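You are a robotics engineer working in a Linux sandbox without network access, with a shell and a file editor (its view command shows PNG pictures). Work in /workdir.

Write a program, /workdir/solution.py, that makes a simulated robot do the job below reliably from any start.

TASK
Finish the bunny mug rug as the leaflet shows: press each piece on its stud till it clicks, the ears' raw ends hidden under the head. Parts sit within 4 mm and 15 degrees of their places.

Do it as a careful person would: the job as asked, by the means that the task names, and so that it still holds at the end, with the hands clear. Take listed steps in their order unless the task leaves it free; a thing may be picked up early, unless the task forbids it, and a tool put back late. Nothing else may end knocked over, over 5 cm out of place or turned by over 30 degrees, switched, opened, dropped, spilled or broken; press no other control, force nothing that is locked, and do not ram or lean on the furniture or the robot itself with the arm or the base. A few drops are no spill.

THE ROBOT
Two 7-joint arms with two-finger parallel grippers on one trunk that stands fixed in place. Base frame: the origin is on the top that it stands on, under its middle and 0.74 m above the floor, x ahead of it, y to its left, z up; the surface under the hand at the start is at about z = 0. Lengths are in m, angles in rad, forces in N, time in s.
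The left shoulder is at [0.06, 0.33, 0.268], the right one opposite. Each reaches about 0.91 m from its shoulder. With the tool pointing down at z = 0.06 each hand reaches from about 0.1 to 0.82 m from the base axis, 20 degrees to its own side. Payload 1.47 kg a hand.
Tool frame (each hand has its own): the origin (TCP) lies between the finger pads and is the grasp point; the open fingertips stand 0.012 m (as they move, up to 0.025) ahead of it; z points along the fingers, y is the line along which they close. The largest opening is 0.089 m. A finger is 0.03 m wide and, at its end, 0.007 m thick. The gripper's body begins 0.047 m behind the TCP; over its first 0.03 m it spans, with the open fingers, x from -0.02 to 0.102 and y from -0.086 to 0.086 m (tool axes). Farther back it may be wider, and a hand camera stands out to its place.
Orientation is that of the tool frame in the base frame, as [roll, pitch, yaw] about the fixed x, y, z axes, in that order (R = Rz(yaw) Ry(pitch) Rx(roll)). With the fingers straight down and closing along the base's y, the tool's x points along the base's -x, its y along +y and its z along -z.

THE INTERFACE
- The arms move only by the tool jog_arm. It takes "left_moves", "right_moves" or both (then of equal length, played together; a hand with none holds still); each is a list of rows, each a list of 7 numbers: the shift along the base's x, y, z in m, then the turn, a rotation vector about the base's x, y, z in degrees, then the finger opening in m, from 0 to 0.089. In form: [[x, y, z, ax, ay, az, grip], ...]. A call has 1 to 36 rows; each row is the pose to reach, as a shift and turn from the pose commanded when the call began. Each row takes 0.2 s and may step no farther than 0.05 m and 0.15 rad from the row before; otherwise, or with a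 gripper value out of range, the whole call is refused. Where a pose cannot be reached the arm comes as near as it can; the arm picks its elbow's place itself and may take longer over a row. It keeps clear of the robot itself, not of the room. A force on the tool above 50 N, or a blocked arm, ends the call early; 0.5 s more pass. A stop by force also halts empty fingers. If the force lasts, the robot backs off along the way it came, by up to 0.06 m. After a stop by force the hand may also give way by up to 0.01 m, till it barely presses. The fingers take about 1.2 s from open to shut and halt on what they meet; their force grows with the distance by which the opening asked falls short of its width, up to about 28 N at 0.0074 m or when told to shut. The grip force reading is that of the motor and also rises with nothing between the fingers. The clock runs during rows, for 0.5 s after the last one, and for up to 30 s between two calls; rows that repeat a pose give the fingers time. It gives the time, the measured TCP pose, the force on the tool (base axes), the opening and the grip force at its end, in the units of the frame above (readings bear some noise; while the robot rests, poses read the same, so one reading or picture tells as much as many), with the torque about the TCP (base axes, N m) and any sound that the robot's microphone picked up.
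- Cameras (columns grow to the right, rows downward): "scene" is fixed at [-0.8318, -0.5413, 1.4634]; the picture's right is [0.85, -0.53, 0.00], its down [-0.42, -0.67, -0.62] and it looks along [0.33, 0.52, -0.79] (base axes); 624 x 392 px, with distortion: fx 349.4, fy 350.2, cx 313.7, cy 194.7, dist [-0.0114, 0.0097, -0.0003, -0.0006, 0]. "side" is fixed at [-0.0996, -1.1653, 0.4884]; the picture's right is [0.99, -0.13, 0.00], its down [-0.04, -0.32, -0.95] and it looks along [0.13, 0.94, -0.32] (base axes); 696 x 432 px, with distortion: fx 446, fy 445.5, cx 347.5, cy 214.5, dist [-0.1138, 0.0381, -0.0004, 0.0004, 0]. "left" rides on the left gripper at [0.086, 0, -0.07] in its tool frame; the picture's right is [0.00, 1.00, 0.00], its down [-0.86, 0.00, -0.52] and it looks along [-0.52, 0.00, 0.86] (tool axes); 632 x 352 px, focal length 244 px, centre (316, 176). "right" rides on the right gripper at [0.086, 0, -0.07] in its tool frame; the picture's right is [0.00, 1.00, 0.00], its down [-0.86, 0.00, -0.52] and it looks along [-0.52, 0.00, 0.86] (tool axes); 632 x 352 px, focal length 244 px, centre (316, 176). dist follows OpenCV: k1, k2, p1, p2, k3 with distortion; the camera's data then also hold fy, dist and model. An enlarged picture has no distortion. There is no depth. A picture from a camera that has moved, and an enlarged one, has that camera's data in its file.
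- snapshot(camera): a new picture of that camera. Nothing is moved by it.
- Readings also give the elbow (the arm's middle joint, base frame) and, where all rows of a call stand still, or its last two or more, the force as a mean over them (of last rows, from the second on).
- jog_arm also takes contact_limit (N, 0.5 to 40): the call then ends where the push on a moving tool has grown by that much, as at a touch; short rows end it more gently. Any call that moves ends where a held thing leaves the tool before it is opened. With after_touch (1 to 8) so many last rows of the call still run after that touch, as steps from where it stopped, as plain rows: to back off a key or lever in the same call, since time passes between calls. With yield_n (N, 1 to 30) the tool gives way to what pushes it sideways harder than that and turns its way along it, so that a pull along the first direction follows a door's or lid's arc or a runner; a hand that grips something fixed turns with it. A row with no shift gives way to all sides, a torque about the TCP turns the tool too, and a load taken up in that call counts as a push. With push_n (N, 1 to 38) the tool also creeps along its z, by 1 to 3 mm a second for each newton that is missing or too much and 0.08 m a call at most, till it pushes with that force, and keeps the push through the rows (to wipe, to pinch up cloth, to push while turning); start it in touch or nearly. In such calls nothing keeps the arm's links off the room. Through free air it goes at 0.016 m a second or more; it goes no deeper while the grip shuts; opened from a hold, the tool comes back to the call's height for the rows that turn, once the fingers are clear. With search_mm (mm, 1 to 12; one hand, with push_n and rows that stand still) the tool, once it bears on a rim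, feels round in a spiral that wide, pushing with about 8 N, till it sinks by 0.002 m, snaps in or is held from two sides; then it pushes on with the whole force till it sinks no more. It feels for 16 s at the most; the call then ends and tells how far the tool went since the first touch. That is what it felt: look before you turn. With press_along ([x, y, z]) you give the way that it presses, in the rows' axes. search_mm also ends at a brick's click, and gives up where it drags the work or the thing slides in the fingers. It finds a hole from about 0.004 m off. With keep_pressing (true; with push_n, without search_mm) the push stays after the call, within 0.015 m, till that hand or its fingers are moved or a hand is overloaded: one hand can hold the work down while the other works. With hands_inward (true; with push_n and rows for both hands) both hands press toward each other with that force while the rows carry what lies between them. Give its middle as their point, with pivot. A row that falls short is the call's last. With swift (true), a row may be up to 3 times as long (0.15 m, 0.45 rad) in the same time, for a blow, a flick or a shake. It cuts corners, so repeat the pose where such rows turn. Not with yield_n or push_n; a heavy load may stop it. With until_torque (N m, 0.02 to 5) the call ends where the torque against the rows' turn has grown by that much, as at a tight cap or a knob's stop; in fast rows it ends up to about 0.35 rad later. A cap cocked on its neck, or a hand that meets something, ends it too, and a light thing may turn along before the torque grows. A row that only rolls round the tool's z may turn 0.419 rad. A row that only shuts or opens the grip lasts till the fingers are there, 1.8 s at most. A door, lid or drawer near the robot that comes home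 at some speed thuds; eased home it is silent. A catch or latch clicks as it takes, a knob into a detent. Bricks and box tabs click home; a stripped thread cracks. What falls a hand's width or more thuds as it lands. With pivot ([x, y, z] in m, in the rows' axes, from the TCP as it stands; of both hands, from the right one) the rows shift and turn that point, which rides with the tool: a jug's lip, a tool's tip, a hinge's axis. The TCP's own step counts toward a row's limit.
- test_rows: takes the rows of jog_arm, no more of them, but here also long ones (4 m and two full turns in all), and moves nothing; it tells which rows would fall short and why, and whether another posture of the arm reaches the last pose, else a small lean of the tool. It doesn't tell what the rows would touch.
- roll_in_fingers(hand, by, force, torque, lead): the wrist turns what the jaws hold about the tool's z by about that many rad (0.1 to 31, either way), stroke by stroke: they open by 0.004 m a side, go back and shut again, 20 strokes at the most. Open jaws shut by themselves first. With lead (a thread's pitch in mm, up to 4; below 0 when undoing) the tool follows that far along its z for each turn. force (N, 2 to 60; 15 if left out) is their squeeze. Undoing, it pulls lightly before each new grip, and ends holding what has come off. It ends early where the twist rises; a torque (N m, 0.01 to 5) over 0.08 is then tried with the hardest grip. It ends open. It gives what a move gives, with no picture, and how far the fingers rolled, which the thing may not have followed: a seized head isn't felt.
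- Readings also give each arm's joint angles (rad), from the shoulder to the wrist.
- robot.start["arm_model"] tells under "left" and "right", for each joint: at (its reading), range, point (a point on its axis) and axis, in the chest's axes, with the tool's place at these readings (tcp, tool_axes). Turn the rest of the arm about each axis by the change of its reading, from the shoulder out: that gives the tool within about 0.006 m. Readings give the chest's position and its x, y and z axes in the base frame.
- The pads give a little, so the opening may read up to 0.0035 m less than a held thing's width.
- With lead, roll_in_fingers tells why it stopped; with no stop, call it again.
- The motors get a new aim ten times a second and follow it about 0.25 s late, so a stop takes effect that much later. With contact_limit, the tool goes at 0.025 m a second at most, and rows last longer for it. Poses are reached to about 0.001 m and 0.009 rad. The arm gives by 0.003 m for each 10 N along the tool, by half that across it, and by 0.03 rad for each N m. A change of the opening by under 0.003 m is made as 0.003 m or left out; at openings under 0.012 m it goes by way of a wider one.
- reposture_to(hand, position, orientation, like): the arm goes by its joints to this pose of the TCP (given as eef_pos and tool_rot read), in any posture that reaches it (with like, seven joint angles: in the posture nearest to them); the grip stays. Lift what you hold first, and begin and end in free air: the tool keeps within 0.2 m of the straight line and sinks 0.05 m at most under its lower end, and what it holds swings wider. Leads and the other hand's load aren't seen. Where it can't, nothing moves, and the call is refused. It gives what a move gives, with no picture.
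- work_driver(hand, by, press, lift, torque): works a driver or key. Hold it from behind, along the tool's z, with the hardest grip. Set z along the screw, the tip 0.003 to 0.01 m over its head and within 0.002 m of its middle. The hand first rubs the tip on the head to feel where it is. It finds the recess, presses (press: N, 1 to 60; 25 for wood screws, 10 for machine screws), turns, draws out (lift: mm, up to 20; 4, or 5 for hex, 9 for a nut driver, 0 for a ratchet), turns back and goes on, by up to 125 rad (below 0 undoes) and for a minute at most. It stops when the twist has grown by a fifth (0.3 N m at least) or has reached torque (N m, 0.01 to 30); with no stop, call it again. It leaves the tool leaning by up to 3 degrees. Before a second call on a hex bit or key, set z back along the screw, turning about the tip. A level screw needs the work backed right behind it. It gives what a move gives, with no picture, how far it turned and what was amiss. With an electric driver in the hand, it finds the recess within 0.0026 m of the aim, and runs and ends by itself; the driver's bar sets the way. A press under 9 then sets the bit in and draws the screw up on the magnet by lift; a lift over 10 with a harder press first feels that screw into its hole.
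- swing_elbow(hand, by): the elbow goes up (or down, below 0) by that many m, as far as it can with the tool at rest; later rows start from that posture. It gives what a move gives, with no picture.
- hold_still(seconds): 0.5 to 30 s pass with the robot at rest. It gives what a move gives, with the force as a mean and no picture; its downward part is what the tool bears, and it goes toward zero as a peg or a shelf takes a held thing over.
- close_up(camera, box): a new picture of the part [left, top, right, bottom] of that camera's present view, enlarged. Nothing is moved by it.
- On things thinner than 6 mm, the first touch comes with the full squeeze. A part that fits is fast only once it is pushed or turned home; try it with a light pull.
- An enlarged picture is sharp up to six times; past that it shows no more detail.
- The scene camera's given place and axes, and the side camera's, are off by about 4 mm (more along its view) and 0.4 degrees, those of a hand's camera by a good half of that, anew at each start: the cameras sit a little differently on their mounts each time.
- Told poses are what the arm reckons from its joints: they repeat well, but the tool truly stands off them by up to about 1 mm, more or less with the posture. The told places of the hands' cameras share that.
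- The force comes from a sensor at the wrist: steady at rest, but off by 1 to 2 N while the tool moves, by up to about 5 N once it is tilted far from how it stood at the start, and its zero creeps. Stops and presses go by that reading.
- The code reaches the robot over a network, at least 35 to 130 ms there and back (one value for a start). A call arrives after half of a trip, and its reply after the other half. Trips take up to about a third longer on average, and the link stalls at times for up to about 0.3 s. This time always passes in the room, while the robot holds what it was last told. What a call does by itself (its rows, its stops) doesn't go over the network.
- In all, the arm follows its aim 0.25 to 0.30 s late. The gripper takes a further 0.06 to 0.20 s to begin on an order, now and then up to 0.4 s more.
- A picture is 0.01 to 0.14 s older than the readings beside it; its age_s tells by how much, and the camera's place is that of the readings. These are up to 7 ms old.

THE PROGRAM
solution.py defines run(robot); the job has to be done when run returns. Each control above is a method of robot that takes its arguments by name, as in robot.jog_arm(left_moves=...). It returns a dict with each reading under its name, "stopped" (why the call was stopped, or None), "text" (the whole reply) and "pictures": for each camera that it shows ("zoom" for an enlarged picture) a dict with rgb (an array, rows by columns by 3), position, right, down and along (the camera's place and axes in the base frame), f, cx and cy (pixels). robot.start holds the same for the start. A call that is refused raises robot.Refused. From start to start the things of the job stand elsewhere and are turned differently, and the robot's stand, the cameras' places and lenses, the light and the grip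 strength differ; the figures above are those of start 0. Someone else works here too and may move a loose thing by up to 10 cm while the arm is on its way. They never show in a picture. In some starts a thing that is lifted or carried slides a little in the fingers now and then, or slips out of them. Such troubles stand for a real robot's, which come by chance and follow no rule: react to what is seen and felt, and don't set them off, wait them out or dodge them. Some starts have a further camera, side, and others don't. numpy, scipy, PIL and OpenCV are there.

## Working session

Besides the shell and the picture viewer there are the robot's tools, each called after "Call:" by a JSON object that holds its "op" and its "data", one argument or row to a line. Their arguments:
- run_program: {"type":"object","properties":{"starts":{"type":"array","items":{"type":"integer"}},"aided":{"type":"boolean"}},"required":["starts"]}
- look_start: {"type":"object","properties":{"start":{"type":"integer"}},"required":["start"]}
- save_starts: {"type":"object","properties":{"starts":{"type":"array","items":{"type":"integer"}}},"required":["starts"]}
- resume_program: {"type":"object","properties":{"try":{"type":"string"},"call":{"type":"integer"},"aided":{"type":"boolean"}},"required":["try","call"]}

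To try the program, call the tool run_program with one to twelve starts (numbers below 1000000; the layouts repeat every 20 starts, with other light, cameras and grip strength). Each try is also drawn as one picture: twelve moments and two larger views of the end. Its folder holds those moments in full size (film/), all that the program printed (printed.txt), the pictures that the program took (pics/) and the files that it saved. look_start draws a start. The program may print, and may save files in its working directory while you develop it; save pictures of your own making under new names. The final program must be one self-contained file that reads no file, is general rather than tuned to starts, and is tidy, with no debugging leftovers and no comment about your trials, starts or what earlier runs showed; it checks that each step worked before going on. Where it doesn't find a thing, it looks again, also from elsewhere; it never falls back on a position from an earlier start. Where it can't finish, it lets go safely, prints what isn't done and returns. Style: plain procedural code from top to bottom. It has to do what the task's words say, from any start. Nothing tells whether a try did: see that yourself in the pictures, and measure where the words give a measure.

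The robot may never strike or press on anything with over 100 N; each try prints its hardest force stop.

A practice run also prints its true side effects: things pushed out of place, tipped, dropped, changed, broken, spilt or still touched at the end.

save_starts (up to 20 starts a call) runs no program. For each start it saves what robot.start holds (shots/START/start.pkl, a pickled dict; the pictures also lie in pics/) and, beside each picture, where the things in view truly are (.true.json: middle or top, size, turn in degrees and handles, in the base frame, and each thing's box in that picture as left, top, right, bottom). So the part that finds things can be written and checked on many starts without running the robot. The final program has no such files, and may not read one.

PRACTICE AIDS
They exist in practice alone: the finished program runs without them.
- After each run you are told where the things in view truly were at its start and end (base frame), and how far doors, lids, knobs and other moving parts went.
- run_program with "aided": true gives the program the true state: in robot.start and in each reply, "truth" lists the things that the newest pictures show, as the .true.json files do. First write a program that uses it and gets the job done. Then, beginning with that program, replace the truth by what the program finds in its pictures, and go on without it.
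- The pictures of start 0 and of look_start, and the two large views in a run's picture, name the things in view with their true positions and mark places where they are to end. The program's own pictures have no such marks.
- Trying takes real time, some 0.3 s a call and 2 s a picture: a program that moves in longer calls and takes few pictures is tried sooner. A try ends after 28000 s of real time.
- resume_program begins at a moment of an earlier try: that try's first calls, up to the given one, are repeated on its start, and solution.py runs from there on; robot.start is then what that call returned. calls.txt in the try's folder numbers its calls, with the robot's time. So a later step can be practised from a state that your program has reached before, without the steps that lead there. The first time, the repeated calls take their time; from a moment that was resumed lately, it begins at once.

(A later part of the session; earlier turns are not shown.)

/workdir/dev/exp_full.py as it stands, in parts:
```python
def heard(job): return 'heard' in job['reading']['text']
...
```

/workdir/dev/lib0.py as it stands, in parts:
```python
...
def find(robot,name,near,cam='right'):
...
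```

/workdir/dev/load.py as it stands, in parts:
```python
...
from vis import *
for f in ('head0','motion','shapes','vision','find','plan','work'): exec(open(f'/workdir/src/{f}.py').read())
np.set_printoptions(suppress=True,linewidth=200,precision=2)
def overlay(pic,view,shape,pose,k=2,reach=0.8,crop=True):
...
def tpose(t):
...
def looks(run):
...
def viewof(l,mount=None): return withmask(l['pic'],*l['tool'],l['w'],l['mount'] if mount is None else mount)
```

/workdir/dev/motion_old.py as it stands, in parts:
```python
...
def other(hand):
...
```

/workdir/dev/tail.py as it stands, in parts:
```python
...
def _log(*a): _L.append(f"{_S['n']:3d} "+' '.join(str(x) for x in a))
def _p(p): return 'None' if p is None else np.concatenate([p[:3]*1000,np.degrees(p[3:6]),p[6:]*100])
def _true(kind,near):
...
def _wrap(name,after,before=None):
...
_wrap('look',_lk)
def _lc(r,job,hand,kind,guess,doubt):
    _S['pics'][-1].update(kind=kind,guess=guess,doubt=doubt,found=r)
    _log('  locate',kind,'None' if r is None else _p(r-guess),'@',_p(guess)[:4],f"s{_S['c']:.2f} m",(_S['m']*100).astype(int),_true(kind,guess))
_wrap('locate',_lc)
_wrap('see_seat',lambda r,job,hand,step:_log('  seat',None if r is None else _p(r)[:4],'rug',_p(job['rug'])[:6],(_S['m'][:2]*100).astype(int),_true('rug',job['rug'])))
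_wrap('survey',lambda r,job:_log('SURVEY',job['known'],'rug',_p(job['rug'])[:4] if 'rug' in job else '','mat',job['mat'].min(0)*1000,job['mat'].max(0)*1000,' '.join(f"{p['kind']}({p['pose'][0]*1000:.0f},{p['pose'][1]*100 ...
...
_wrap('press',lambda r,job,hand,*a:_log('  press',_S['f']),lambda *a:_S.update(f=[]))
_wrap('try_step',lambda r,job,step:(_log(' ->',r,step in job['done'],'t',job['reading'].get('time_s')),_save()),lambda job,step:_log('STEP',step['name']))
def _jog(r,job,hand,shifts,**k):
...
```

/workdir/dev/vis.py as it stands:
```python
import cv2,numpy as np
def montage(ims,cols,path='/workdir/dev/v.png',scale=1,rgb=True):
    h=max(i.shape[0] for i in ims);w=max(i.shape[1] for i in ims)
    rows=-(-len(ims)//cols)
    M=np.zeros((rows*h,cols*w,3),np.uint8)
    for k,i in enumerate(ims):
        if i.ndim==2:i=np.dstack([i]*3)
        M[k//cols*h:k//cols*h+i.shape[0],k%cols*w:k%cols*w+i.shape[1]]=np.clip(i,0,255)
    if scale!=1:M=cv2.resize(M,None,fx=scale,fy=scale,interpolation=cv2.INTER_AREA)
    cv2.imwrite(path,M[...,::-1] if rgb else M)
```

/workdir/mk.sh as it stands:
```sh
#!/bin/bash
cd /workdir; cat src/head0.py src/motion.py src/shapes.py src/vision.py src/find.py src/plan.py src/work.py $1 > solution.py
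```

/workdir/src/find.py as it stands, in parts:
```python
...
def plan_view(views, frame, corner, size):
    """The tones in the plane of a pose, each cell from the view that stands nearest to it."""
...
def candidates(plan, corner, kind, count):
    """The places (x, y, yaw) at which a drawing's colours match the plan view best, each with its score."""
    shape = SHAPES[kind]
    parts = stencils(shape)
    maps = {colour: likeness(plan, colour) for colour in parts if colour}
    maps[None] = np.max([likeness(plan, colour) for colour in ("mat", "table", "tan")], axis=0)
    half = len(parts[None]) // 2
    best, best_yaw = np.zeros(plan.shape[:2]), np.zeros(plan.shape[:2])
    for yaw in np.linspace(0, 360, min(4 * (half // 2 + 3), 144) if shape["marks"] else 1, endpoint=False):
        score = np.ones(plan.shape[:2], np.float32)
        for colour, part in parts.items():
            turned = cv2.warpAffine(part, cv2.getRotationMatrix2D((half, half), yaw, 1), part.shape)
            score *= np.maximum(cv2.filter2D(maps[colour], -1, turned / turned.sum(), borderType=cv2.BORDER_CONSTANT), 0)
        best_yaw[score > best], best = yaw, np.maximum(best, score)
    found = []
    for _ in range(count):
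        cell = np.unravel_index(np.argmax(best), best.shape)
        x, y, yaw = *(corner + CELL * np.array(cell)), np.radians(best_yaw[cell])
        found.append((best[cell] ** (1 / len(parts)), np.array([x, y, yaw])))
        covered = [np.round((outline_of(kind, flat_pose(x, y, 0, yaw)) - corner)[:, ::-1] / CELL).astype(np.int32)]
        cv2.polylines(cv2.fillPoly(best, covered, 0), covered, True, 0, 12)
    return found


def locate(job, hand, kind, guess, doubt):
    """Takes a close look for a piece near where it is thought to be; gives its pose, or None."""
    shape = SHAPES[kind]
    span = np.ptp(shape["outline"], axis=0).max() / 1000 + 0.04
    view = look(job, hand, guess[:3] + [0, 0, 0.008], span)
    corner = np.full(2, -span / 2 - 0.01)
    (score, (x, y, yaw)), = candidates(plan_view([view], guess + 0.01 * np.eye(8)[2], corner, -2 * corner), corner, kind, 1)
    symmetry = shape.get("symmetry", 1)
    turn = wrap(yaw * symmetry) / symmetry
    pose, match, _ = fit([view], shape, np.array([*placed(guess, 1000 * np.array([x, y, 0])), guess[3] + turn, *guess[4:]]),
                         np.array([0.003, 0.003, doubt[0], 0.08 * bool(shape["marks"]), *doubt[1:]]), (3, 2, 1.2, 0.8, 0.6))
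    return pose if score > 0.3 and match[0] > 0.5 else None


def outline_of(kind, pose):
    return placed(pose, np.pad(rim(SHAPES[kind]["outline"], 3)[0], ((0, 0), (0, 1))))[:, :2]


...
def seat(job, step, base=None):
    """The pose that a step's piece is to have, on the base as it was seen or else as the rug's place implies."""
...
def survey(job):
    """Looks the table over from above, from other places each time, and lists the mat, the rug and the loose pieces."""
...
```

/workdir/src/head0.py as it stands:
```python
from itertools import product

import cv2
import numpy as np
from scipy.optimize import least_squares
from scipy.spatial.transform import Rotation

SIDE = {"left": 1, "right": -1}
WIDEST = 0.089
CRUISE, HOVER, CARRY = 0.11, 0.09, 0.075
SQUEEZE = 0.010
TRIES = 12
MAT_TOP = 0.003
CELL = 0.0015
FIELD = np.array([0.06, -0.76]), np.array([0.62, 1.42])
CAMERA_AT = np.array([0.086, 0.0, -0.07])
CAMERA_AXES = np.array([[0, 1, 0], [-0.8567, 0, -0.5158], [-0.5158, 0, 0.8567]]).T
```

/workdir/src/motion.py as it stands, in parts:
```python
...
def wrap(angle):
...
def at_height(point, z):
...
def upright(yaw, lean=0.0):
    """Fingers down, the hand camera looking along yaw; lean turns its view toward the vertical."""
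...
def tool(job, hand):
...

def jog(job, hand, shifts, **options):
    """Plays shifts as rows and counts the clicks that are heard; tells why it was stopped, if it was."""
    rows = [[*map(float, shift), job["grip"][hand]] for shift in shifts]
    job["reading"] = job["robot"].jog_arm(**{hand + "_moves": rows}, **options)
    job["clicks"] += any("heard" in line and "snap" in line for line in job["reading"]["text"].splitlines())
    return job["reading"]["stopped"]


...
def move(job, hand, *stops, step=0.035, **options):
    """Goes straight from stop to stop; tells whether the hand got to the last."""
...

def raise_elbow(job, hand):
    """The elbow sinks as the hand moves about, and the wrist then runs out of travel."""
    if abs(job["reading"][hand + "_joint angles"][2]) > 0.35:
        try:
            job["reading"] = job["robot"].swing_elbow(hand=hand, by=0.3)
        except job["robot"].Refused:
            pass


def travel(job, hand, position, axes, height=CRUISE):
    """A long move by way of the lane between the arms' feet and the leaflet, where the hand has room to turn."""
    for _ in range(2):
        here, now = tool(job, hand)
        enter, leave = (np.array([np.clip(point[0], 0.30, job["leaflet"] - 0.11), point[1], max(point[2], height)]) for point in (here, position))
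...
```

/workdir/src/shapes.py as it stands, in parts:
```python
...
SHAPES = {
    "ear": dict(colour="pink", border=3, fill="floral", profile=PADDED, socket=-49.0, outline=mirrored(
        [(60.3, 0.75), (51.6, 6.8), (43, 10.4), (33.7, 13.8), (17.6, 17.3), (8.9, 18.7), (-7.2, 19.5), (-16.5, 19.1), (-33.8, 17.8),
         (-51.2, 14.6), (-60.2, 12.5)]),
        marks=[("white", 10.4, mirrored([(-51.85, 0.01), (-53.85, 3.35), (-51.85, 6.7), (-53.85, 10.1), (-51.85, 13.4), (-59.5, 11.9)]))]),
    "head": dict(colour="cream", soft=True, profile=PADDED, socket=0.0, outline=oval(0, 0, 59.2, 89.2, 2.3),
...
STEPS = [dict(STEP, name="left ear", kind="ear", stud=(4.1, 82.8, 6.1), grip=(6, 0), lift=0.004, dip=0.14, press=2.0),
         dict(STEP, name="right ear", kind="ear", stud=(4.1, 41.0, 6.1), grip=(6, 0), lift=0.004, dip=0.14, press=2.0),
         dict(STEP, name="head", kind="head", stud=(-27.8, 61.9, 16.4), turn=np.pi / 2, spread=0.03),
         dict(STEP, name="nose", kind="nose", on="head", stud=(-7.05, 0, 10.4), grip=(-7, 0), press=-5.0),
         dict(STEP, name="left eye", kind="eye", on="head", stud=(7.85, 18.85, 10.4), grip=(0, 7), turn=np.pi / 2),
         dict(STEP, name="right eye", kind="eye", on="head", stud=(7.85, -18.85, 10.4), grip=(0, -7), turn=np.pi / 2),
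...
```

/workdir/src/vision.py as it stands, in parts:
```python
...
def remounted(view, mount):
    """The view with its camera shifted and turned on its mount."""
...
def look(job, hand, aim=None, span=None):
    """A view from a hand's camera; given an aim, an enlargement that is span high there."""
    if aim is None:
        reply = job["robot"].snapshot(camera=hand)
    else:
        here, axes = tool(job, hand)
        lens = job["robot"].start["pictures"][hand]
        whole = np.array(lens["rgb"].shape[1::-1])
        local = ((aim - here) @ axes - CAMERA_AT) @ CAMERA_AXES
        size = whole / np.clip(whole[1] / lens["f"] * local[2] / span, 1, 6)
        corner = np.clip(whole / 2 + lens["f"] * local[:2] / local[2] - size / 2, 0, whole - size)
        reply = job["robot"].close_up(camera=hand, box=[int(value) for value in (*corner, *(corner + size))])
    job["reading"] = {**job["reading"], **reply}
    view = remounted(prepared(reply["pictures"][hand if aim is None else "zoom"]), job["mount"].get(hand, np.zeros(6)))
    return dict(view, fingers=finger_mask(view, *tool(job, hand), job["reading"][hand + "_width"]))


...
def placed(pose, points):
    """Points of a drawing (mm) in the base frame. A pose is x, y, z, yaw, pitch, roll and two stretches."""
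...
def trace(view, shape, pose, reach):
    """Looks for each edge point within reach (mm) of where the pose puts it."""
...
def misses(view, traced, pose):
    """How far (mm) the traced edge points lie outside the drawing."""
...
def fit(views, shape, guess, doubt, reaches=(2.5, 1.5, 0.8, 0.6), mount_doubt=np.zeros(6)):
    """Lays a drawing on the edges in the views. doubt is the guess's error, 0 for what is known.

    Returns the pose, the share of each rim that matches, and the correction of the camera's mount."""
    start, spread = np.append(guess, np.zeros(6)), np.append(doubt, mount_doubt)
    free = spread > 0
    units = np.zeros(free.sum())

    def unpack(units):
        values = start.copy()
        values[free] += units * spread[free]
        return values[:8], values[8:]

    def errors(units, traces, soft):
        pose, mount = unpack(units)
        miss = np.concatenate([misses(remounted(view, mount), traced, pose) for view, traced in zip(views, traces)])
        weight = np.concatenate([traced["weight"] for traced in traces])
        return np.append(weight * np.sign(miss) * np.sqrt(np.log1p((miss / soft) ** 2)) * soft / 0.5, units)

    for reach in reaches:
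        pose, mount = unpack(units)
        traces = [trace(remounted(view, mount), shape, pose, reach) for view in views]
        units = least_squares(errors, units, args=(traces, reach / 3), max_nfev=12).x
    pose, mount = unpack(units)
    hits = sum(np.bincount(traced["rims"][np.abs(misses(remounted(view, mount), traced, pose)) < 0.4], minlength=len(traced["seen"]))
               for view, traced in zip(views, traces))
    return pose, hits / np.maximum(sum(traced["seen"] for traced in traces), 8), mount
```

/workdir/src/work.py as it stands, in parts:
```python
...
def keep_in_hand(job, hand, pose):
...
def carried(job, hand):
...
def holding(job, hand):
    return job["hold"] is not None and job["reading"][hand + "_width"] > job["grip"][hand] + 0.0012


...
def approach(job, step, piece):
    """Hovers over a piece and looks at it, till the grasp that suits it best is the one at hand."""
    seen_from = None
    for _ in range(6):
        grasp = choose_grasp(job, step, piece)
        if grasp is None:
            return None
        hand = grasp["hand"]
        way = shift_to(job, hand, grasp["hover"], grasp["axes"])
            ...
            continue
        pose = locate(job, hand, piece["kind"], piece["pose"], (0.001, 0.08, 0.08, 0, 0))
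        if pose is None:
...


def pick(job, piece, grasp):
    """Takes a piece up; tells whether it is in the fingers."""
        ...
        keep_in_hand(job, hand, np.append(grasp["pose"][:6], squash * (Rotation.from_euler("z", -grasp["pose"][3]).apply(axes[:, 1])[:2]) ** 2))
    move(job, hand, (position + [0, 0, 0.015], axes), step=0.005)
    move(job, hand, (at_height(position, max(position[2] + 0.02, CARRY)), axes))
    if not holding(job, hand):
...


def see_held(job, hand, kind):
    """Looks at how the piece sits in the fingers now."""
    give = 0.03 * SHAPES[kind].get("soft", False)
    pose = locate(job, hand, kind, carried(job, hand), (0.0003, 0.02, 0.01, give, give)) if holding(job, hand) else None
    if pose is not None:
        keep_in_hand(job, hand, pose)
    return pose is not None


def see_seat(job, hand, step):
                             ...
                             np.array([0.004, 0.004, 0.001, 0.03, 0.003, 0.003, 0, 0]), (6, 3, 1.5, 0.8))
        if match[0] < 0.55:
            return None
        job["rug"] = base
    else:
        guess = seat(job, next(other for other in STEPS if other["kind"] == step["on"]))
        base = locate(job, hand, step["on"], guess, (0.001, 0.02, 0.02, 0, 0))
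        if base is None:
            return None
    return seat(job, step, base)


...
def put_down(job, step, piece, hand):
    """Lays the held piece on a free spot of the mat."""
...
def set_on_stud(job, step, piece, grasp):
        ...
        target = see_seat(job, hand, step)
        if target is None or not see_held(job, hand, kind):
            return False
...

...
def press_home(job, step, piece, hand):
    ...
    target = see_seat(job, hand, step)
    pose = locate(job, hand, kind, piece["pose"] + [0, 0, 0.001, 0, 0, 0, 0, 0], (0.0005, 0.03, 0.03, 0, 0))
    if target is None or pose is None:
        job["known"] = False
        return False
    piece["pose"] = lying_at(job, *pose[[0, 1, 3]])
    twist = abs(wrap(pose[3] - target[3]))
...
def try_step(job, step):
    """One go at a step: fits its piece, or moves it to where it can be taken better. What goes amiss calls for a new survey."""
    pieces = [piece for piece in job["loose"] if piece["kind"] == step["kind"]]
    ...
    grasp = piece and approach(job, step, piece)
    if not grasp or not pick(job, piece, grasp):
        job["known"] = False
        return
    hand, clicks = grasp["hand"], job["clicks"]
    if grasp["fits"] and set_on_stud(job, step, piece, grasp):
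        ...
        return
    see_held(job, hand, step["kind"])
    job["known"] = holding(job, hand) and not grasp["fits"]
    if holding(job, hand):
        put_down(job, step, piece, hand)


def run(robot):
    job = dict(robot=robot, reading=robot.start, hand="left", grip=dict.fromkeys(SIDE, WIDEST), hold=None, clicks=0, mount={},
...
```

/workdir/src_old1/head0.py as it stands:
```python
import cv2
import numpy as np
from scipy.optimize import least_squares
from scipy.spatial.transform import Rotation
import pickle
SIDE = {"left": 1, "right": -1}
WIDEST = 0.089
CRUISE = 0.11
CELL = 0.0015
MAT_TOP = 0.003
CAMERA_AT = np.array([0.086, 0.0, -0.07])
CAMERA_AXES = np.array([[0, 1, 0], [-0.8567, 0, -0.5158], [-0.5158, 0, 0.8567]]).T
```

```bash
cd /workdir && cp -r src src_old2 && python3 - <<'E'
import re
def sub(f,a,b):
    s=open(f'src/{f}.py').read(); assert s.count(a)==1,(f,a,s.count(a)); open(f'src/{f}.py','w').write(s.replace(a,b))
sub('motion','''def jog(job, hand, shifts, **options):
    """Plays shifts as rows and counts the clicks that are heard; tells why it was stopped, if it was."""
    rows = [[*map(float, shift), job["grip"][hand]] for shift in shifts]
    job["reading"] = job["robot"].jog_arm(**{hand + "_moves": rows}, **options)
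    job["clicks"] += any("heard" in line and "snap" in line for line in job["reading"]["text"].splitlines())
    return job["reading"]["stopped"]
''','''def call(job, control, **arguments):
    """Works one of the robot's controls, keeps its readings and counts the clicks that are heard."""
    reply = getattr(job["robot"], control)(**arguments)
    job["reading"] = {**job["reading"], **reply}
    job["clicks"] += any("heard" in line and "snap" in line for line in reply["text"].splitlines())
    return reply


def jog(job, hand, shifts, **options):
    """Plays shifts as rows; tells why it was stopped, if it was."""
    rows = [[*map(float, shift), job["grip"][hand]] for shift in shifts]
    return call(job, "jog_arm", **{hand + "_moves": rows}, **options)["stopped"]
''')
sub('motion','''def raise_elbow(job, hand):
    """The elbow sinks as the hand moves about, and the wrist then runs out of travel."""
    if abs(job["reading"][hand + "_joint angles"][2]) > 0.35:
        try:
            job["reading"] = job["robot"].swing_elbow(hand=hand, by=0.3)
        except job["robot"].Refused:
            pass
''','''def raise_elbow(job, hand):
    """The elbow sinks or the shoulder twists as the hand moves about, and the arm then runs out of travel."""
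    twist = lambda: abs(job["reading"][hand + "_joint angles"][2])
    if twist() > 0.35:
        with suppress(job["robot"].Refused):
            call(job, "swing_elbow", hand=hand, by=0.3)
    if twist() > 1.2 and not job["hold"]:
        spot, axes = np.append(job["foot"][hand] + [0.3, 0], 0.3), upright(np.pi)
        move(job, hand, (at_height(tool(job, hand)[0], spot[2]), tool(job, hand)[1]), (spot, axes))
        with suppress(job["robot"].Refused):
            call(job, "reposture_to", hand=hand, position=spot.tolist(), orientation=Rotation.from_matrix(axes).as_euler("xyz").tolist(),
                 like=[0.0, -0.3, 0.0, 2.0, 0.0, 1.4, 0.0])
''')
sub('head0','from itertools import product','from contextlib import suppress\nfrom itertools import product')
sub('vision','reply = job["robot"].snapshot(camera=hand)','reply = call(job, "snapshot", camera=hand)')
sub('vision','reply = job["robot"].close_up(camera=hand, box=[int(value) for value in (*corner, *(corner + size))])\n    job["reading"] = {**job["reading"], **reply}\n','reply = call(job, "close_up", camera=hand, box=[int(value) for value in (*corner, *(corner + size))])\n')
sub('vision','''    hits = sum(np.bincount(traced["rims"][np.abs(misses(remounted(view, mount), traced, pose)) < 0.4], minlength=len(traced["seen"]))
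               for view, traced in zip(views, traces))
''','''    hits = sum(np.bincount(traced["rims"], (np.abs(misses(remounted(view, mount), traced, pose)) < 0.4) & (traced["weight"] > 0.4), len(traced["seen"]))
               for view, traced in zip(views, traces))
''')
sub('find','for colour in ("mat", "table", "tan")], axis=0)','for colour in {"mat", "table", "tan", "cream"} - {shape["colour"]}], axis=0)')
s=open('src/find.py').read()
a=s.index('def locate('); b=s.index('def outline_of(')
s=s[:a]+'''def span_of(kind):
    return np.ptp(SHAPES[kind]["outline"], axis=0).max() / 1000 + 0.04


def confirm(view, kind, guess, doubt):
    """The pose of a piece that is within a few mm of the guess, or None. doubt is for z, pitch, roll and the stretches."""
    shape = SHAPES[kind]
    pose, match, _ = fit([view], shape, guess, np.array([0.003, 0.003, doubt[0], 0.08 * bool(shape["marks"]), *doubt[1:]]), (3, 2, 1.2, 0.8, 0.6))
    return pose if match[0] > 0.5 else None


def look_at(job, hand, kind, guess):
    return look(job, hand, guess[:3] + [0, 0, 0.008], span_of(kind))


def locate(view, kind, guess, doubt):
    """Searches for a piece round where it is thought to be; gives its pose, or None."""
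    corner = np.full(2, -span_of(kind) / 2 - 0.01)
    (score, (x, y, yaw)), = candidates(plan_view([view], guess + 0.01 * np.eye(8)[2], corner, -2 * corner), corner, kind, 1)
    symmetry = SHAPES[kind].get("symmetry", 1)
    rough = np.array([*placed(guess, 1000 * np.array([x, y, 0])), guess[3] + wrap(yaw * symmetry) / symmetry, *guess[4:]])
    return confirm(view, kind, rough, doubt) if score > 0.25 else None


'''+s[b:]
open('src/find.py','w').write(s)
sub('work','job["reading"][hand + "_width"] > job["grip"][hand] + 0.0012','job["reading"][hand + "_width"] > job["grip"][hand] + 0.0005 and job["reading"][hand + "_gripper_force"] > 1.5')
sub('work','pose = locate(job, hand, piece["kind"], piece["pose"], (0.001, 0.08, 0.08, 0, 0))','pose = locate(look_at(job, hand, piece["kind"], piece["pose"]), piece["kind"], piece["pose"], (0.0003, 0.08, 0.08, 0, 0))')
sub('work','''    """Looks at how the piece sits in the fingers now."""
    give = 0.03 * SHAPES[kind].get("soft", False)
    pose = locate(job, hand, kind, carried(job, hand), (0.0003, 0.02, 0.01, give, give)) if holding(job, hand) else None
    if pose is not None:
        keep_in_hand(job, hand, pose)
    return pose is not None
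''','''    """Looks at how the piece sits in the fingers; tells whether it has stayed where they took it."""
    give, taken = 0.03 * SHAPES[kind].get("soft", False), carried(job, hand)
    pose = confirm(look_at(job, hand, kind, taken), kind, taken, (0.0003, 0.02, 0.01, give, give))
    if pose is None or np.linalg.norm(pose[:3] - taken[:3]) > 0.0022:
        return False
    keep_in_hand(job, hand, pose)
    return True
''')
sub('work','''        if match[0] < 0.55:
            return None
        job["rug"] = base
    else:
        guess = seat(job, next(other for other in STEPS if other["kind"] == step["on"]))
        base = locate(job, hand, step["on"], guess, (0.001, 0.02, 0.02, 0, 0))
        if base is None:
            return None
    return seat(job, step, base)
''','''        job["known"] = match[0] > 0.5
        job["rug"] = base if job["known"] else job["rug"]
    else:
        guess = seat(job, next(other for other in STEPS if other["kind"] == step["on"]))
        base = locate(look_at(job, hand, step["on"], guess), step["on"], guess, (0.001, 0.02, 0.02, 0, 0))
        job["known"] = base is not None
    return seat(job, step, base) if job["known"] else None
''')
sub('work','if target is None or not see_held(job, hand, kind):','if target is None or not holding(job, hand) or not see_held(job, hand, kind):')
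sub('work','''    pose = locate(job, hand, kind, piece["pose"] + [0, 0, 0.001, 0, 0, 0, 0, 0], (0.0005, 0.03, 0.03, 0, 0))
    if target is None or pose is None:
        job["known"] = False
        return False
''','''    pose = confirm(look_at(job, hand, kind, piece["pose"]), kind, piece["pose"] + 0.001 * np.eye(8)[2], (0.0005, 0.03, 0.03, 0, 0))
    if target is None or pose is None:
        return False
''')
sub('work','''    """One go at a step: fits its piece, or moves it to where it can be taken better. What goes amiss calls for a new survey."""''','''    """One go at a step: fits its piece, or moves it to where it can be taken better."""''')
sub('work','''    if not grasp or not pick(job, piece, grasp):
        job["known"] = False
        return
''','''    if not grasp:
        job["known"] = False
        return
    if not pick(job, piece, grasp):
        return
''')
sub('work','''    see_held(job, hand, step["kind"])
    job["known"] = holding(job, hand) and not grasp["fits"]
    if holding(job, hand):
        put_down(job, step, piece, hand)
''','''    if holding(job, hand):
        put_down(job, step, piece, hand)
    else:
        job["known"] = False
''')
sub('shapes','stud=(-27.8, 61.9, 16.4)','stud=(-27.8, 61.9, 17.0)')

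s=open('dev/tail.py').read()
a=s.index('def _lc('); b=s.index("_wrap('see_seat'")
s=s[:a]+'''def _lc(r,view,kind,guess,doubt):
    _S['pics'][-1].update(kind=kind,guess=_S.get('g') if _S.get('g') is not None else guess,doubt=doubt,found=r,coarse=_S.get('g') is not None)
    g=_S['pics'][-1]['guess']
    _log('  locate' if _S.get('g') is not None else '  confirm',kind,'None' if r is None else _p(r-g),'@',_p(g)[:4],f"s{_S['c']:.2f} m",(_S['m']*100).astype(int)[:3],_true(kind,g))
_wrap('confirm',_lc)
def _ld(r,view,kind,guess,doubt):
    if 'kind' not in _S['pics'][-1]:
        _S['pics'][-1].update(kind=kind,guess=guess,doubt=doubt,found=None,coarse=True); _log('  locate',kind,'LOW',f"s{_S['c']:.2f}",_p(guess)[:4],_true(kind,guess))
    _S['g']=None
_wrap('locate',_ld,lambda view,kind,guess,doubt:_S.update(g=guess))
def _cl(r,job,control,**k):
    h=[l for l in r['text'].splitlines() if 'heard' in l]
    if control=='reposture_to' or (h and control!='jog_arm'): _log('   !',control,h,job['reading'][k.get('hand','left')+'_joint angles'])
_wrap('call',_cl)
'''+s[b:]
s=s.replace("_log(' ->',r,step in","_log(' ->',step in").replace("TRIES=5","TRIES=7")
open('dev/tail.py','w').write(s)
E
cat > dev/replay.py <<'E'
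exec(open('/workdir/dev/load.py').read())
_S={'c':[0]}
_c,_f=candidates,fit
def candidates(*a,**k): r=_c(*a,**k); _S['c']=r[0]; return r
def fit(*a,**k): r=_f(*a,**k); _S['f']=r; return r
def relocate(l,doubt=None,guess=None,coarse=None):
    v=viewof(l)
    if coarse is None: coarse=l.get('coarse',l['doubt'][1]>0.06 or l['doubt'][2]==0.02)
    r=(locate if coarse else confirm)(v,l['kind'],l['guess'] if guess is None else guess,l['doubt'] if doubt is None else doubt)
    return r,_S['c'],_S['f'],v
def truthof(l,p):
    T=[t for t in l['truth'] or [] if t['name'].endswith(l['kind'])]
    return min(T,key=lambda t:np.hypot(*(np.array(t['centre'][:2])-p[:2]))) if T else None
if __name__=='__main__':
  for run in sys.argv[1].split(','):
    for n,l in looks(run).items():
        if l.get('kind') in sys.argv[2].split(','):
            r,c,f,v=relocate(l); t=truthof(l,f[0]); g=tpose(t) if t else f[0]
            print(run[-7:],n,l['kind'],'ok  ' if r is not None else 'NONE',f"z{l['guess'][2]*1000:.0f} s{c[0]:.2f}",'moved',np.round((f[0]-l['guess'])[:3]*1000,1),'vsT',np.round((f[0]-g)[:3]*1000,1),np.round(np.degrees([wrap(f[0][3]-g[3]),*f[0][4:6]]),0),(f[1]*100).astype(int)[:2],'t',t and t['tilt'])
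E
python3 dev/replay.py 019_start0,019_start19 nose,eye | sed 's/  */ /g'
```

```text
_start0 307 nose ok z3 s0.89 moved [2.7 1.5 0.1] vsT [0.2 1. 0.1] [70. 1. -0.] [62] t 0
_start0 317 nose NONE z47 s0.89 moved [ 3.4 1. -0. ] vsT [1.8 1.1 5.4] [-3. -0. 0.] [37] t 11
_start0 318 nose NONE z47 s0.89 moved [ 3.3 1. -0. ] vsT [1.8 1.1 5.4] [-3. -0. 0.] [37] t 11
_start0 356 nose ok z3 s0.88 moved [-1.6 1.2 0.2] vsT [-1.1 1.2 0.2] [-7. -0. -0.] [76] t 0
_start0 366 nose ok z47 s0.88 moved [ 0. 1. -0.] vsT [-1.9 1.8 0.4] [-7. 0. -0.] [70] t 1
_start0 369 nose ok z44 s0.88 moved [-0.4 0.9 -0. ] vsT [-1.1 1.4 -0.4] [-7. 0. -0.] [69] t 1
_start0 378 eye ok z3 s0.80 moved [-3.1 -0.7 0. ] vsT [-1.1 0.8 0. ] [-119. 0. 0.] [53] t 0
_start0 384 eye ok z46 s0.80 moved [-1.9 0.5 0. ] vsT [-3.2 0.7 -2.7] [-119. -0. -0.] [80] t 0
_start0 395 eye ok z3 s0.81 moved [1.9 0.3 0.1] vsT [-1.3 1.2 0.1] [-122. -1. 0.] [53] t 0
_start0 405 eye ok z47 s0.81 moved [-0.7 -0.9 -0. ] vsT [-0.9 0.9 0.4] [-33. 0. -0.] [77] t 1
_start0 406 eye ok z47 s0.81 moved [-0.7 -1. -0. ] vsT [-0.9 0.9 0.4] [-33. 0. -0.] [82] t 1
_start0 446 eye ok z3 s0.83 moved [1.7 0.4 0.2] vsT [0.2 0.4 0.2] [-34. 1. 0.] [53] t 0
_start0 482 eye ok z3 s0.84 moved [ 1.6 -0. 0.1] vsT [-1.4 0.5 0.1] [-16. -0. -1.] [53] t 0
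_start0 491 eye ok z48 s0.84 moved [-1.4 -0.7 -0. ] vsT [-0.5 0.6 -0.4] [-15. -0. -0.] [86] t 1
_start0 492 eye ok z48 s0.84 moved [-1.4 -0.7 -0. ] vsT [-0.5 0.6 -0.4] [-15. 0. -0.] [83] t 1
_start0 530 eye ok z3 s0.84 moved [1.7 0.2 0.2] vsT [ 0.2 -0.3 0.2] [-15. -0. 0.] [51] t 0
_start0 540 eye ok z48 s0.84 moved [ 0.2 0.6 -0. ] vsT [-0.6 0.5 -0.5] [-45. 0. 0.] [87] t 0
_start0 541 eye ok z48 s0.84 moved [ 0.2 0.6 -0. ] vsT [-0.6 0.5 -0.5] [-45. 0. 0.] [87] t 0
start19 196 nose ok z3 s0.90 moved [ 4.1 -0.8 0.2] vsT [ 1.6 -0.3 0.2] [122. 0. -0.] [82] t 0
start19 206 nose ok z48 s0.90 moved [ 1.8 -0.5 -0.1] vsT [ 1. -0.6 -0.2] [-28. -0. 0.] [80] t 0
start19 209 nose ok z44 s0.90 moved [-0.2 1.1 -0. ] vsT [ 1.3 -0.4 0.4] [-28. 0. -0.] [80] t 1
start19 210 nose ok z44 s0.90 moved [-0.2 1.1 -0. ] vsT [ 1.3 -0.4 0.4] [-28. 0. -0.] [78] t 1
start19 264 nose ok z3 s0.88 moved [-3.1 -2.8 0.1] vsT [-0.1 -0.8 0.1] [-28. -0. 0.] [92] t 0
start19 273 nose ok z47 s0.88 moved [-0.1 -0.6 -0. ] vsT [-0.4 -2. -0.6] [ 2. -0. -0.] [78] t 0
start19 274 nose ok z47 s0.88 moved [-0.2 -0.6 -0.1] vsT [-0.5 -2. -0.6] [ 2. -0. -0.] [76] t 0
start19 311 nose ok z3 s0.90 moved [-1.3 0.2 0.3] vsT [0.7 0.2 0.3] [ 2. -0. 0.] [92] t 0
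start19 321 nose ok z48 s0.90 moved [-0.2 -1. -0. ] vsT [ 1.2 -0.7 0.5] [ 1. -0. -0.] [61] t 0
start19 322 nose ok z48 s0.90 moved [-0. -1. -0.] vsT [ 1.3 -0.7 0.5] [ 1. -0. -0.] [61] t 0
start19 361 nose ok z3 s0.89 moved [-2.5 -1.8 0.1] vsT [-0.5 -1.8 0.1] [ 2. -0. -0.] [92] t 0
start19 371 nose ok z47 s0.89 moved [ 0.6 -1.7 -0. ] vsT [-0.3 -1.9 0.1] [33. 0. 0.] [71] t 1
start19 372 nose ok z47 s0.89 moved [ 0.6 -1.6 -0. ] vsT [-0.3 -1.8 0.1] [33. 0. 0.] [76] t 1
start19 410 nose ok z3 s0.90 moved [0.6 0.5 0.2] vsT [ 1.1 -0. 0.2] [33. -0. -0.] [84] t 0
start19 420 nose ok z47 s0.90 moved [-0. -0. -0.1] vsT [0.9 0.4 0. ] [-27. -0. -0.] [80] t 0
start19 421 nose ok z47 s0.90 moved [-0. -0.2 -0.1] vsT [0.9 0.3 0. ] [-27. -0. -0.] [80] t 0
```

```bash
cd /workdir && cat > dev/t20.py <<'E'
exec(open('/workdir/dev/replay.py').read().split("if __name__")[0])
ims=[]
for run,ns in (('019_start0',(307,378,395,405,446,540)),('019_start19',(321,371))):
    L=looks(run)
    for n in ns:
        l=L[n]; r,c,f,v=relocate(l)
        ims.append(overlay(l['pic'],v,SHAPES[l['kind']],f[0],k=3,crop=True))
        t=trace(v,SHAPES[l['kind']],f[0],0.6); m=misses(v,t,f[0])
        print(n,l['kind'],t['seen'],len(m),(abs(m)<.4).sum(),np.round(t['weight']*10).astype(int))
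montage(ims,4)
E
python3 dev/t20.py
```

```text
307 nose [50] 50 45 [10 10 10 10 10 10 10 10 10 10 10 10 10 10 10 10 10 10 10 10 10 10 10 10 10 10 10  5 10  4  4  3  3  3  4  3  3  3  2  2  2  2  4  4  5  4  6  6  8 10]
378 eye [45] 45 45 [ 1  1  1  1  1  1  1  1  1  1  1 10 10 10 10 10 10 10 10 10 10 10 10 10 10 10 10 10 10 10 10 10 10 10 10  1  1  1  1  1  1  1  1  1  1]
395 eye [45] 44 44 [ 1  1  1  1  1  1  1  1  1  1 10  9  9  9  9 10 10 10 10 10 10 10 10 10 10 10 10 10  9  9 10 10 10 10  1  1  1  1  1  1  1  1  1  1]
405 eye [35] 34 34 [ 5  5  3  4  4  4  5  5 10 10 10 10 10 10 10  4  4  6  6  6  7  8  8  8  8  8  8  7  7  5  4  5  3  6]
446 eye [45] 45 39 [10  3  1  1  1  1  1  1  1  1  1  1  1  1  1  1  1  1  1  1  2  1 10 10 10 10 10 10 10 10 10 10  9 10  9 10 10 10 10 10 10 10 10 10 10]
540 eye [41] 41 41 [ 7  4  5  9  9  9 10  9 10 10 10  9  9  9  9  9  8  7  5  7  7  3  3  3  4  5  9 10 10 10 10 10  9  9 10 10 10 10 10  6  3]
321 nose [42] 42 29 [10 10 10  9  8  5  7  5  2  2  2  4  6  6  6  6  8  9  9 10  8  5  5  5  5  5  5  5  5  9  8  8  8  2  3  4  6  9 10 10 10 10]
371 nose [39] 39 30 [10 10 10 10  7  7  7  7  4  4  4  5  5  5  5  7  8  9  9 10  7  6  5  6  6  6  5  5  6  9  8  7  4  6  8  9 10 10 10]
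```

View /workdir/dev/v.png

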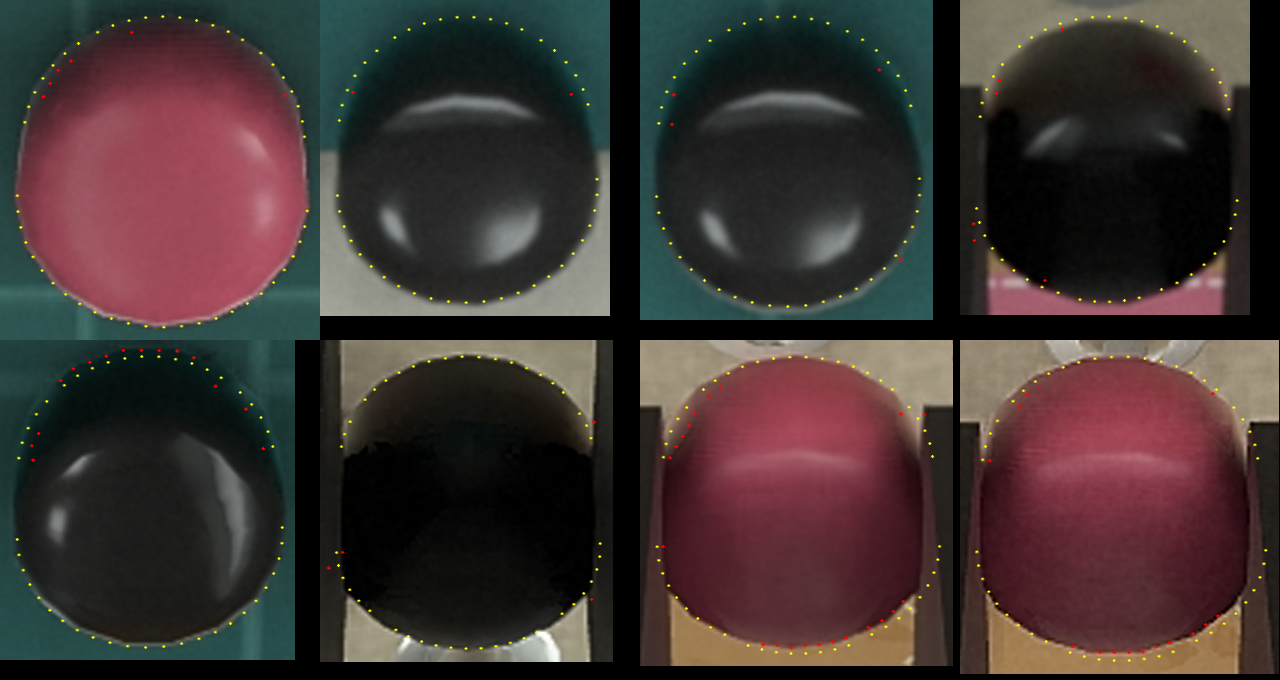

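```bash
cd /workdir && cat > dev/ed.py <<'E'
def sub(f,a,b):
    p=f if '/' in f else f'src/{f}.py'
    s=open(p).read(); assert s.count(a)==1,(f,a,s.count(a)); open(p,'w').write(s.replace(a,b))
def func(f,name,text):
    import re
    p=f'src/{f}.py'; s=open(p).read(); a=s.index(f'def {name}(')
    m=re.search(r'\n\n\n(?=\S)|\Z',s[a:]); open(p,'w').write(s[:a]+text.strip('\n')+('\n' if m.group()=='' else '')+s[a+m.start():])
E
python3 - <<'E'
exec(open('/workdir/dev/ed.py').read())
sub('vision','''(np.abs(misses(remounted(view, mount), traced, pose)) < 0.4) & (traced["weight"] > 0.4), len''','''(np.abs(misses(remounted(view, mount), traced, pose)) < 0.4) * traced["weight"] ** 0.5, len''')
func('work','see_held','''
def see_held(job, hand, kind):
    """Looks at how the piece sits in the fingers; tells whether it has stayed where it last was."""
    give, before = 0.03 * SHAPES[kind].get("soft", False), carried(job, hand)
    pose = confirm(look_at(job, hand, kind, before), kind, before, (0.0003, 0.02, 0.01, give, give))
    if pose is not None:
        keep_in_hand(job, hand, pose)
    return pose is not None and np.linalg.norm(pose[:3] - before[:3]) < 0.0018
''')
sub('work','''** 2))
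    move(job, hand, (position + [0, 0, 0.015]''','''** 2))
        if grasp["fits"] and holding(job, hand):
            see_held(job, hand, piece["kind"])
    move(job, hand, (position + [0, 0, 0.015]''')
E
python3 dev/replay.py 019_start0,019_start19 nose,eye,head,ear | sed 's/  */ /g' | awk '{print $3,$4,$5,$(NF-3),$(NF-2)}' | sort | tr '\n' ';' | cut -c1-3000; ./mk.sh dev/tail.py
```

```text
ear ok z10 [89 35];ear ok z10 [90 35];ear ok z11 [85 81];ear ok z11 [87 72];ear ok z22 [89 23];ear ok z23 [74 78];ear ok z24 [73 71];ear ok z24 [87 33];ear ok z3 [88 79];ear ok z3 [89 78];ear ok z3 [93 67];ear ok z3 [94 64];ear ok z3 [94 64];ear ok z3 [95 32];ear ok z3 [96 33];ear ok z45 [65 25];ear ok z46 [71 62];ear ok z46 [78 73];ear ok z46 [86 33];ear ok z47 [80 11];eye ok z3 -1.] [65];eye ok z3 0.] [63];eye ok z3 0.] [64];eye ok z3 0.] [65];eye ok z3 0.] [67];eye ok z46 -0.] [78];eye ok z47 -0.] [75];eye ok z47 -0.] [76];eye ok z48 -0.] [76];eye ok z48 -0.] [76];eye ok z48 0.] [87];eye ok z48 0.] [88];head ok z19 [69 78];head ok z19 [70 76];head ok z19 [75 47];head ok z19 [75 56];head ok z19 [77 54];head ok z19 [77 63];head ok z19 [80 86];head ok z19 [80 86];head ok z19 [84 0];head ok z20 [75 50];head ok z20 [77 43];head ok z20 [77 57];head ok z20 [82 85];head ok z21 [91 87];head ok z3 [86 85];head ok z3 [92 85];head ok z3 [93 86];head ok z3 [94 91];head ok z32 [67 84];head ok z34 [85 90];head ok z50 [79 86];head ok z50 [81 34];head ok z50 [90 90];nose NONE z47 0.] [38];nose NONE z47 0.] [38];nose ok z3 -0.] [74];nose ok z3 -0.] [79];nose ok z3 -0.] [81];nose ok z3 -0.] [85];nose ok z3 -0.] [86];nose ok z3 0.] [88];nose ok z3 0.] [88];nose ok z44 -0.] [52];nose ok z44 -0.] [75];nose ok z44 -0.] [75];nose ok z47 -0.] [58];nose ok z47 -0.] [76];nose ok z47 -0.] [76];nose ok z47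 -0.] [77];nose ok z47 -0.] [79];nose ok z47 0.] [65];nose ok z47 0.] [68];nose ok z48 -0.] [59];nose ok z48 -0.] [61];nose ok z48 0.] [79];
```

Call:
{"op": "run_program", "data": {
  "starts": [19,1],
  "aided": true
}}

```text
start 19: the program ran to its end; ended at 1083 s after 596 calls; force stops 0; side effects: none; picture: runs/020_start19/film.png
truly, at the start (base frame, m): padded floral ear middle [0.378, 0.35, 0.008], turned 12.0 degrees; padded floral ear middle [0.206, -0.068, 0.008], turned 31.0 degrees; felt paw middle [0.496, 0.3, 0.008], turned -140.0 degrees; felt paw middle [0.261, -0.273, 0.008], turned 158.0 degrees; dotted bow middle [0.294, 0.375, 0.008], turned 157.0 degrees; felt carrot middle [0.471, -0.243, 0.008], turned -73.0 degrees; felt bunny head middle [0.228, 0.247, 0.01], turned -67.0 degrees; button eye middle [0.376, -0.148, 0.008], turned -37.0 degrees; button eye middle [0.303, -0.35, 0.008], turned -30.0 degrees; button nose middle [0.511, -0.042, 0.008], turned 148.0 degrees; bunny mug rug middle [0.387, 0.02, 0.014], turned -90.0 degrees; teal class mat middle [0.382, 0.02, 0.002], turned -90.0 degrees; leaflet middle [0.677, 0.02, 0.133], turned -90.0 degrees
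truly, at the end (base frame, m): padded floral ear middle [0.439, 0.102, 0.015], turned -91.0 degrees; padded floral ear middle [0.439, 0.06, 0.015], turned -91.0 degrees; felt paw middle [0.496, 0.3, 0.008], turned -140.0 degrees; felt paw middle [0.261, -0.273, 0.008], turned 158.0 degrees; dotted bow middle [0.294, 0.375, 0.008], turned 157.0 degrees; felt carrot middle [0.471, -0.243, 0.008], turned -73.0 degrees; felt bunny head middle [0.358, 0.082, 0.028], turned -90.0 degrees; button eye middle [0.366, 0.101, 0.036], turned -128.0 degrees; button eye middle [0.242, 0.062, 0.008], turned -34.0 degrees; button nose middle [0.351, 0.082, 0.036], turned -121.0 degrees; red fabric middle [0.314, -0.523, 0.021], its own corners [[0.376, -0.575, 0.014], [0.322, -0.429, 0.003], [0.314, -0.565, 0.045], [0.292, -0.682, 0.001]], 20% lying open
Not done: right eye, left paw, right paw, carrot, bow
calls 596 surveys 7 steps 14

start 1: the program ran to its end; ended at 16 s after 5 calls; force stops 0; side effects: none; picture: runs/020_start1/film.png
truly, at the start (base frame, m): padded floral ear middle [0.456, 0.261, 0.008], turned -168.0 degrees; padded floral ear middle [0.236, -0.334, 0.008], turned 167.0 degrees; felt paw middle [0.282, 0.278, 0.008], turned -175.0 degrees; felt paw middle [0.204, -0.129, 0.008], turned -64.0 degrees; dotted bow middle [0.239, 0.027, 0.008], turned 53.0 degrees; felt carrot middle [0.33, -0.36, 0.008], turned -143.0 degrees; felt bunny head middle [0.212, 0.157, 0.01], turned 158.0 degrees; button eye middle [0.149, -0.248, 0.005], turned 134.0 degrees; button nose middle [0.456, -0.383, 0.008], turned 120.0 degrees; leaflet middle [0.677, -0.03, 0.133], turned -90.0 degrees; bunny mug rug middle [0.387, -0.03, 0.014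], turned -90.0 degrees; teal class mat middle [0.382, -0.03, 0.002], turned -90.0 degrees
truly, at the end (base frame, m): padded floral ear middle [0.456, 0.261, 0.008], turned -168.0 degrees; padded floral ear middle [0.236, -0.334, 0.008], turned 167.0 degrees; felt paw middle [0.282, 0.278, 0.008], turned -175.0 degrees; felt paw middle [0.204, -0.129, 0.008], turned -64.0 degrees; dotted bow middle [0.239, 0.027, 0.008], turned 53.0 degrees; felt carrot middle [0.33, -0.36, 0.008], turned -143.0 degrees; felt bunny head middle [0.212, 0.157, 0.01], turned 158.0 degrees; button eye middle [0.149, -0.248, 0.005], turned 134.0 degrees; button eye middle [0.256, -0.117, 0.008], turned 128.0 degrees; button nose middle [0.456, -0.383, 0.008], turned 120.0 degrees; red fabric middle [0.314, -0.573, 0.021], its own corners [[0.376, -0.625, 0.014], [0.322, -0.479, 0.003], [0.314, -0.615, 0.045], [0.292, -0.732, 0.001]], 20% lying open; bunny mug rug middle [0.387, -0.03, 0.014], turned -90.0 degrees; teal class mat middle [0.382, -0.03, 0.002], turned -90.0 degrees
^^^^^^^^^^^^^^^^^^^^^^^^^^^^^^^^^^^^^^^
  File "solution.py", line 897, in g
    r=f(*a,**k); after(r,*a,**k); return r
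  File "solution.py", line 67, in call
    reply = getattr(job["robot"], control)(**arguments)
  File "solution.py", line 945, in g
    def g(*x,**k): _S['n']+=1; return a(*x,**k)
                                      ~^^^^^^^^
           ~~~~~~~~~~~~^^
Refused: row 1 steps farther than a row can; nothing moved

calls 5 surveys 1 steps 0
```

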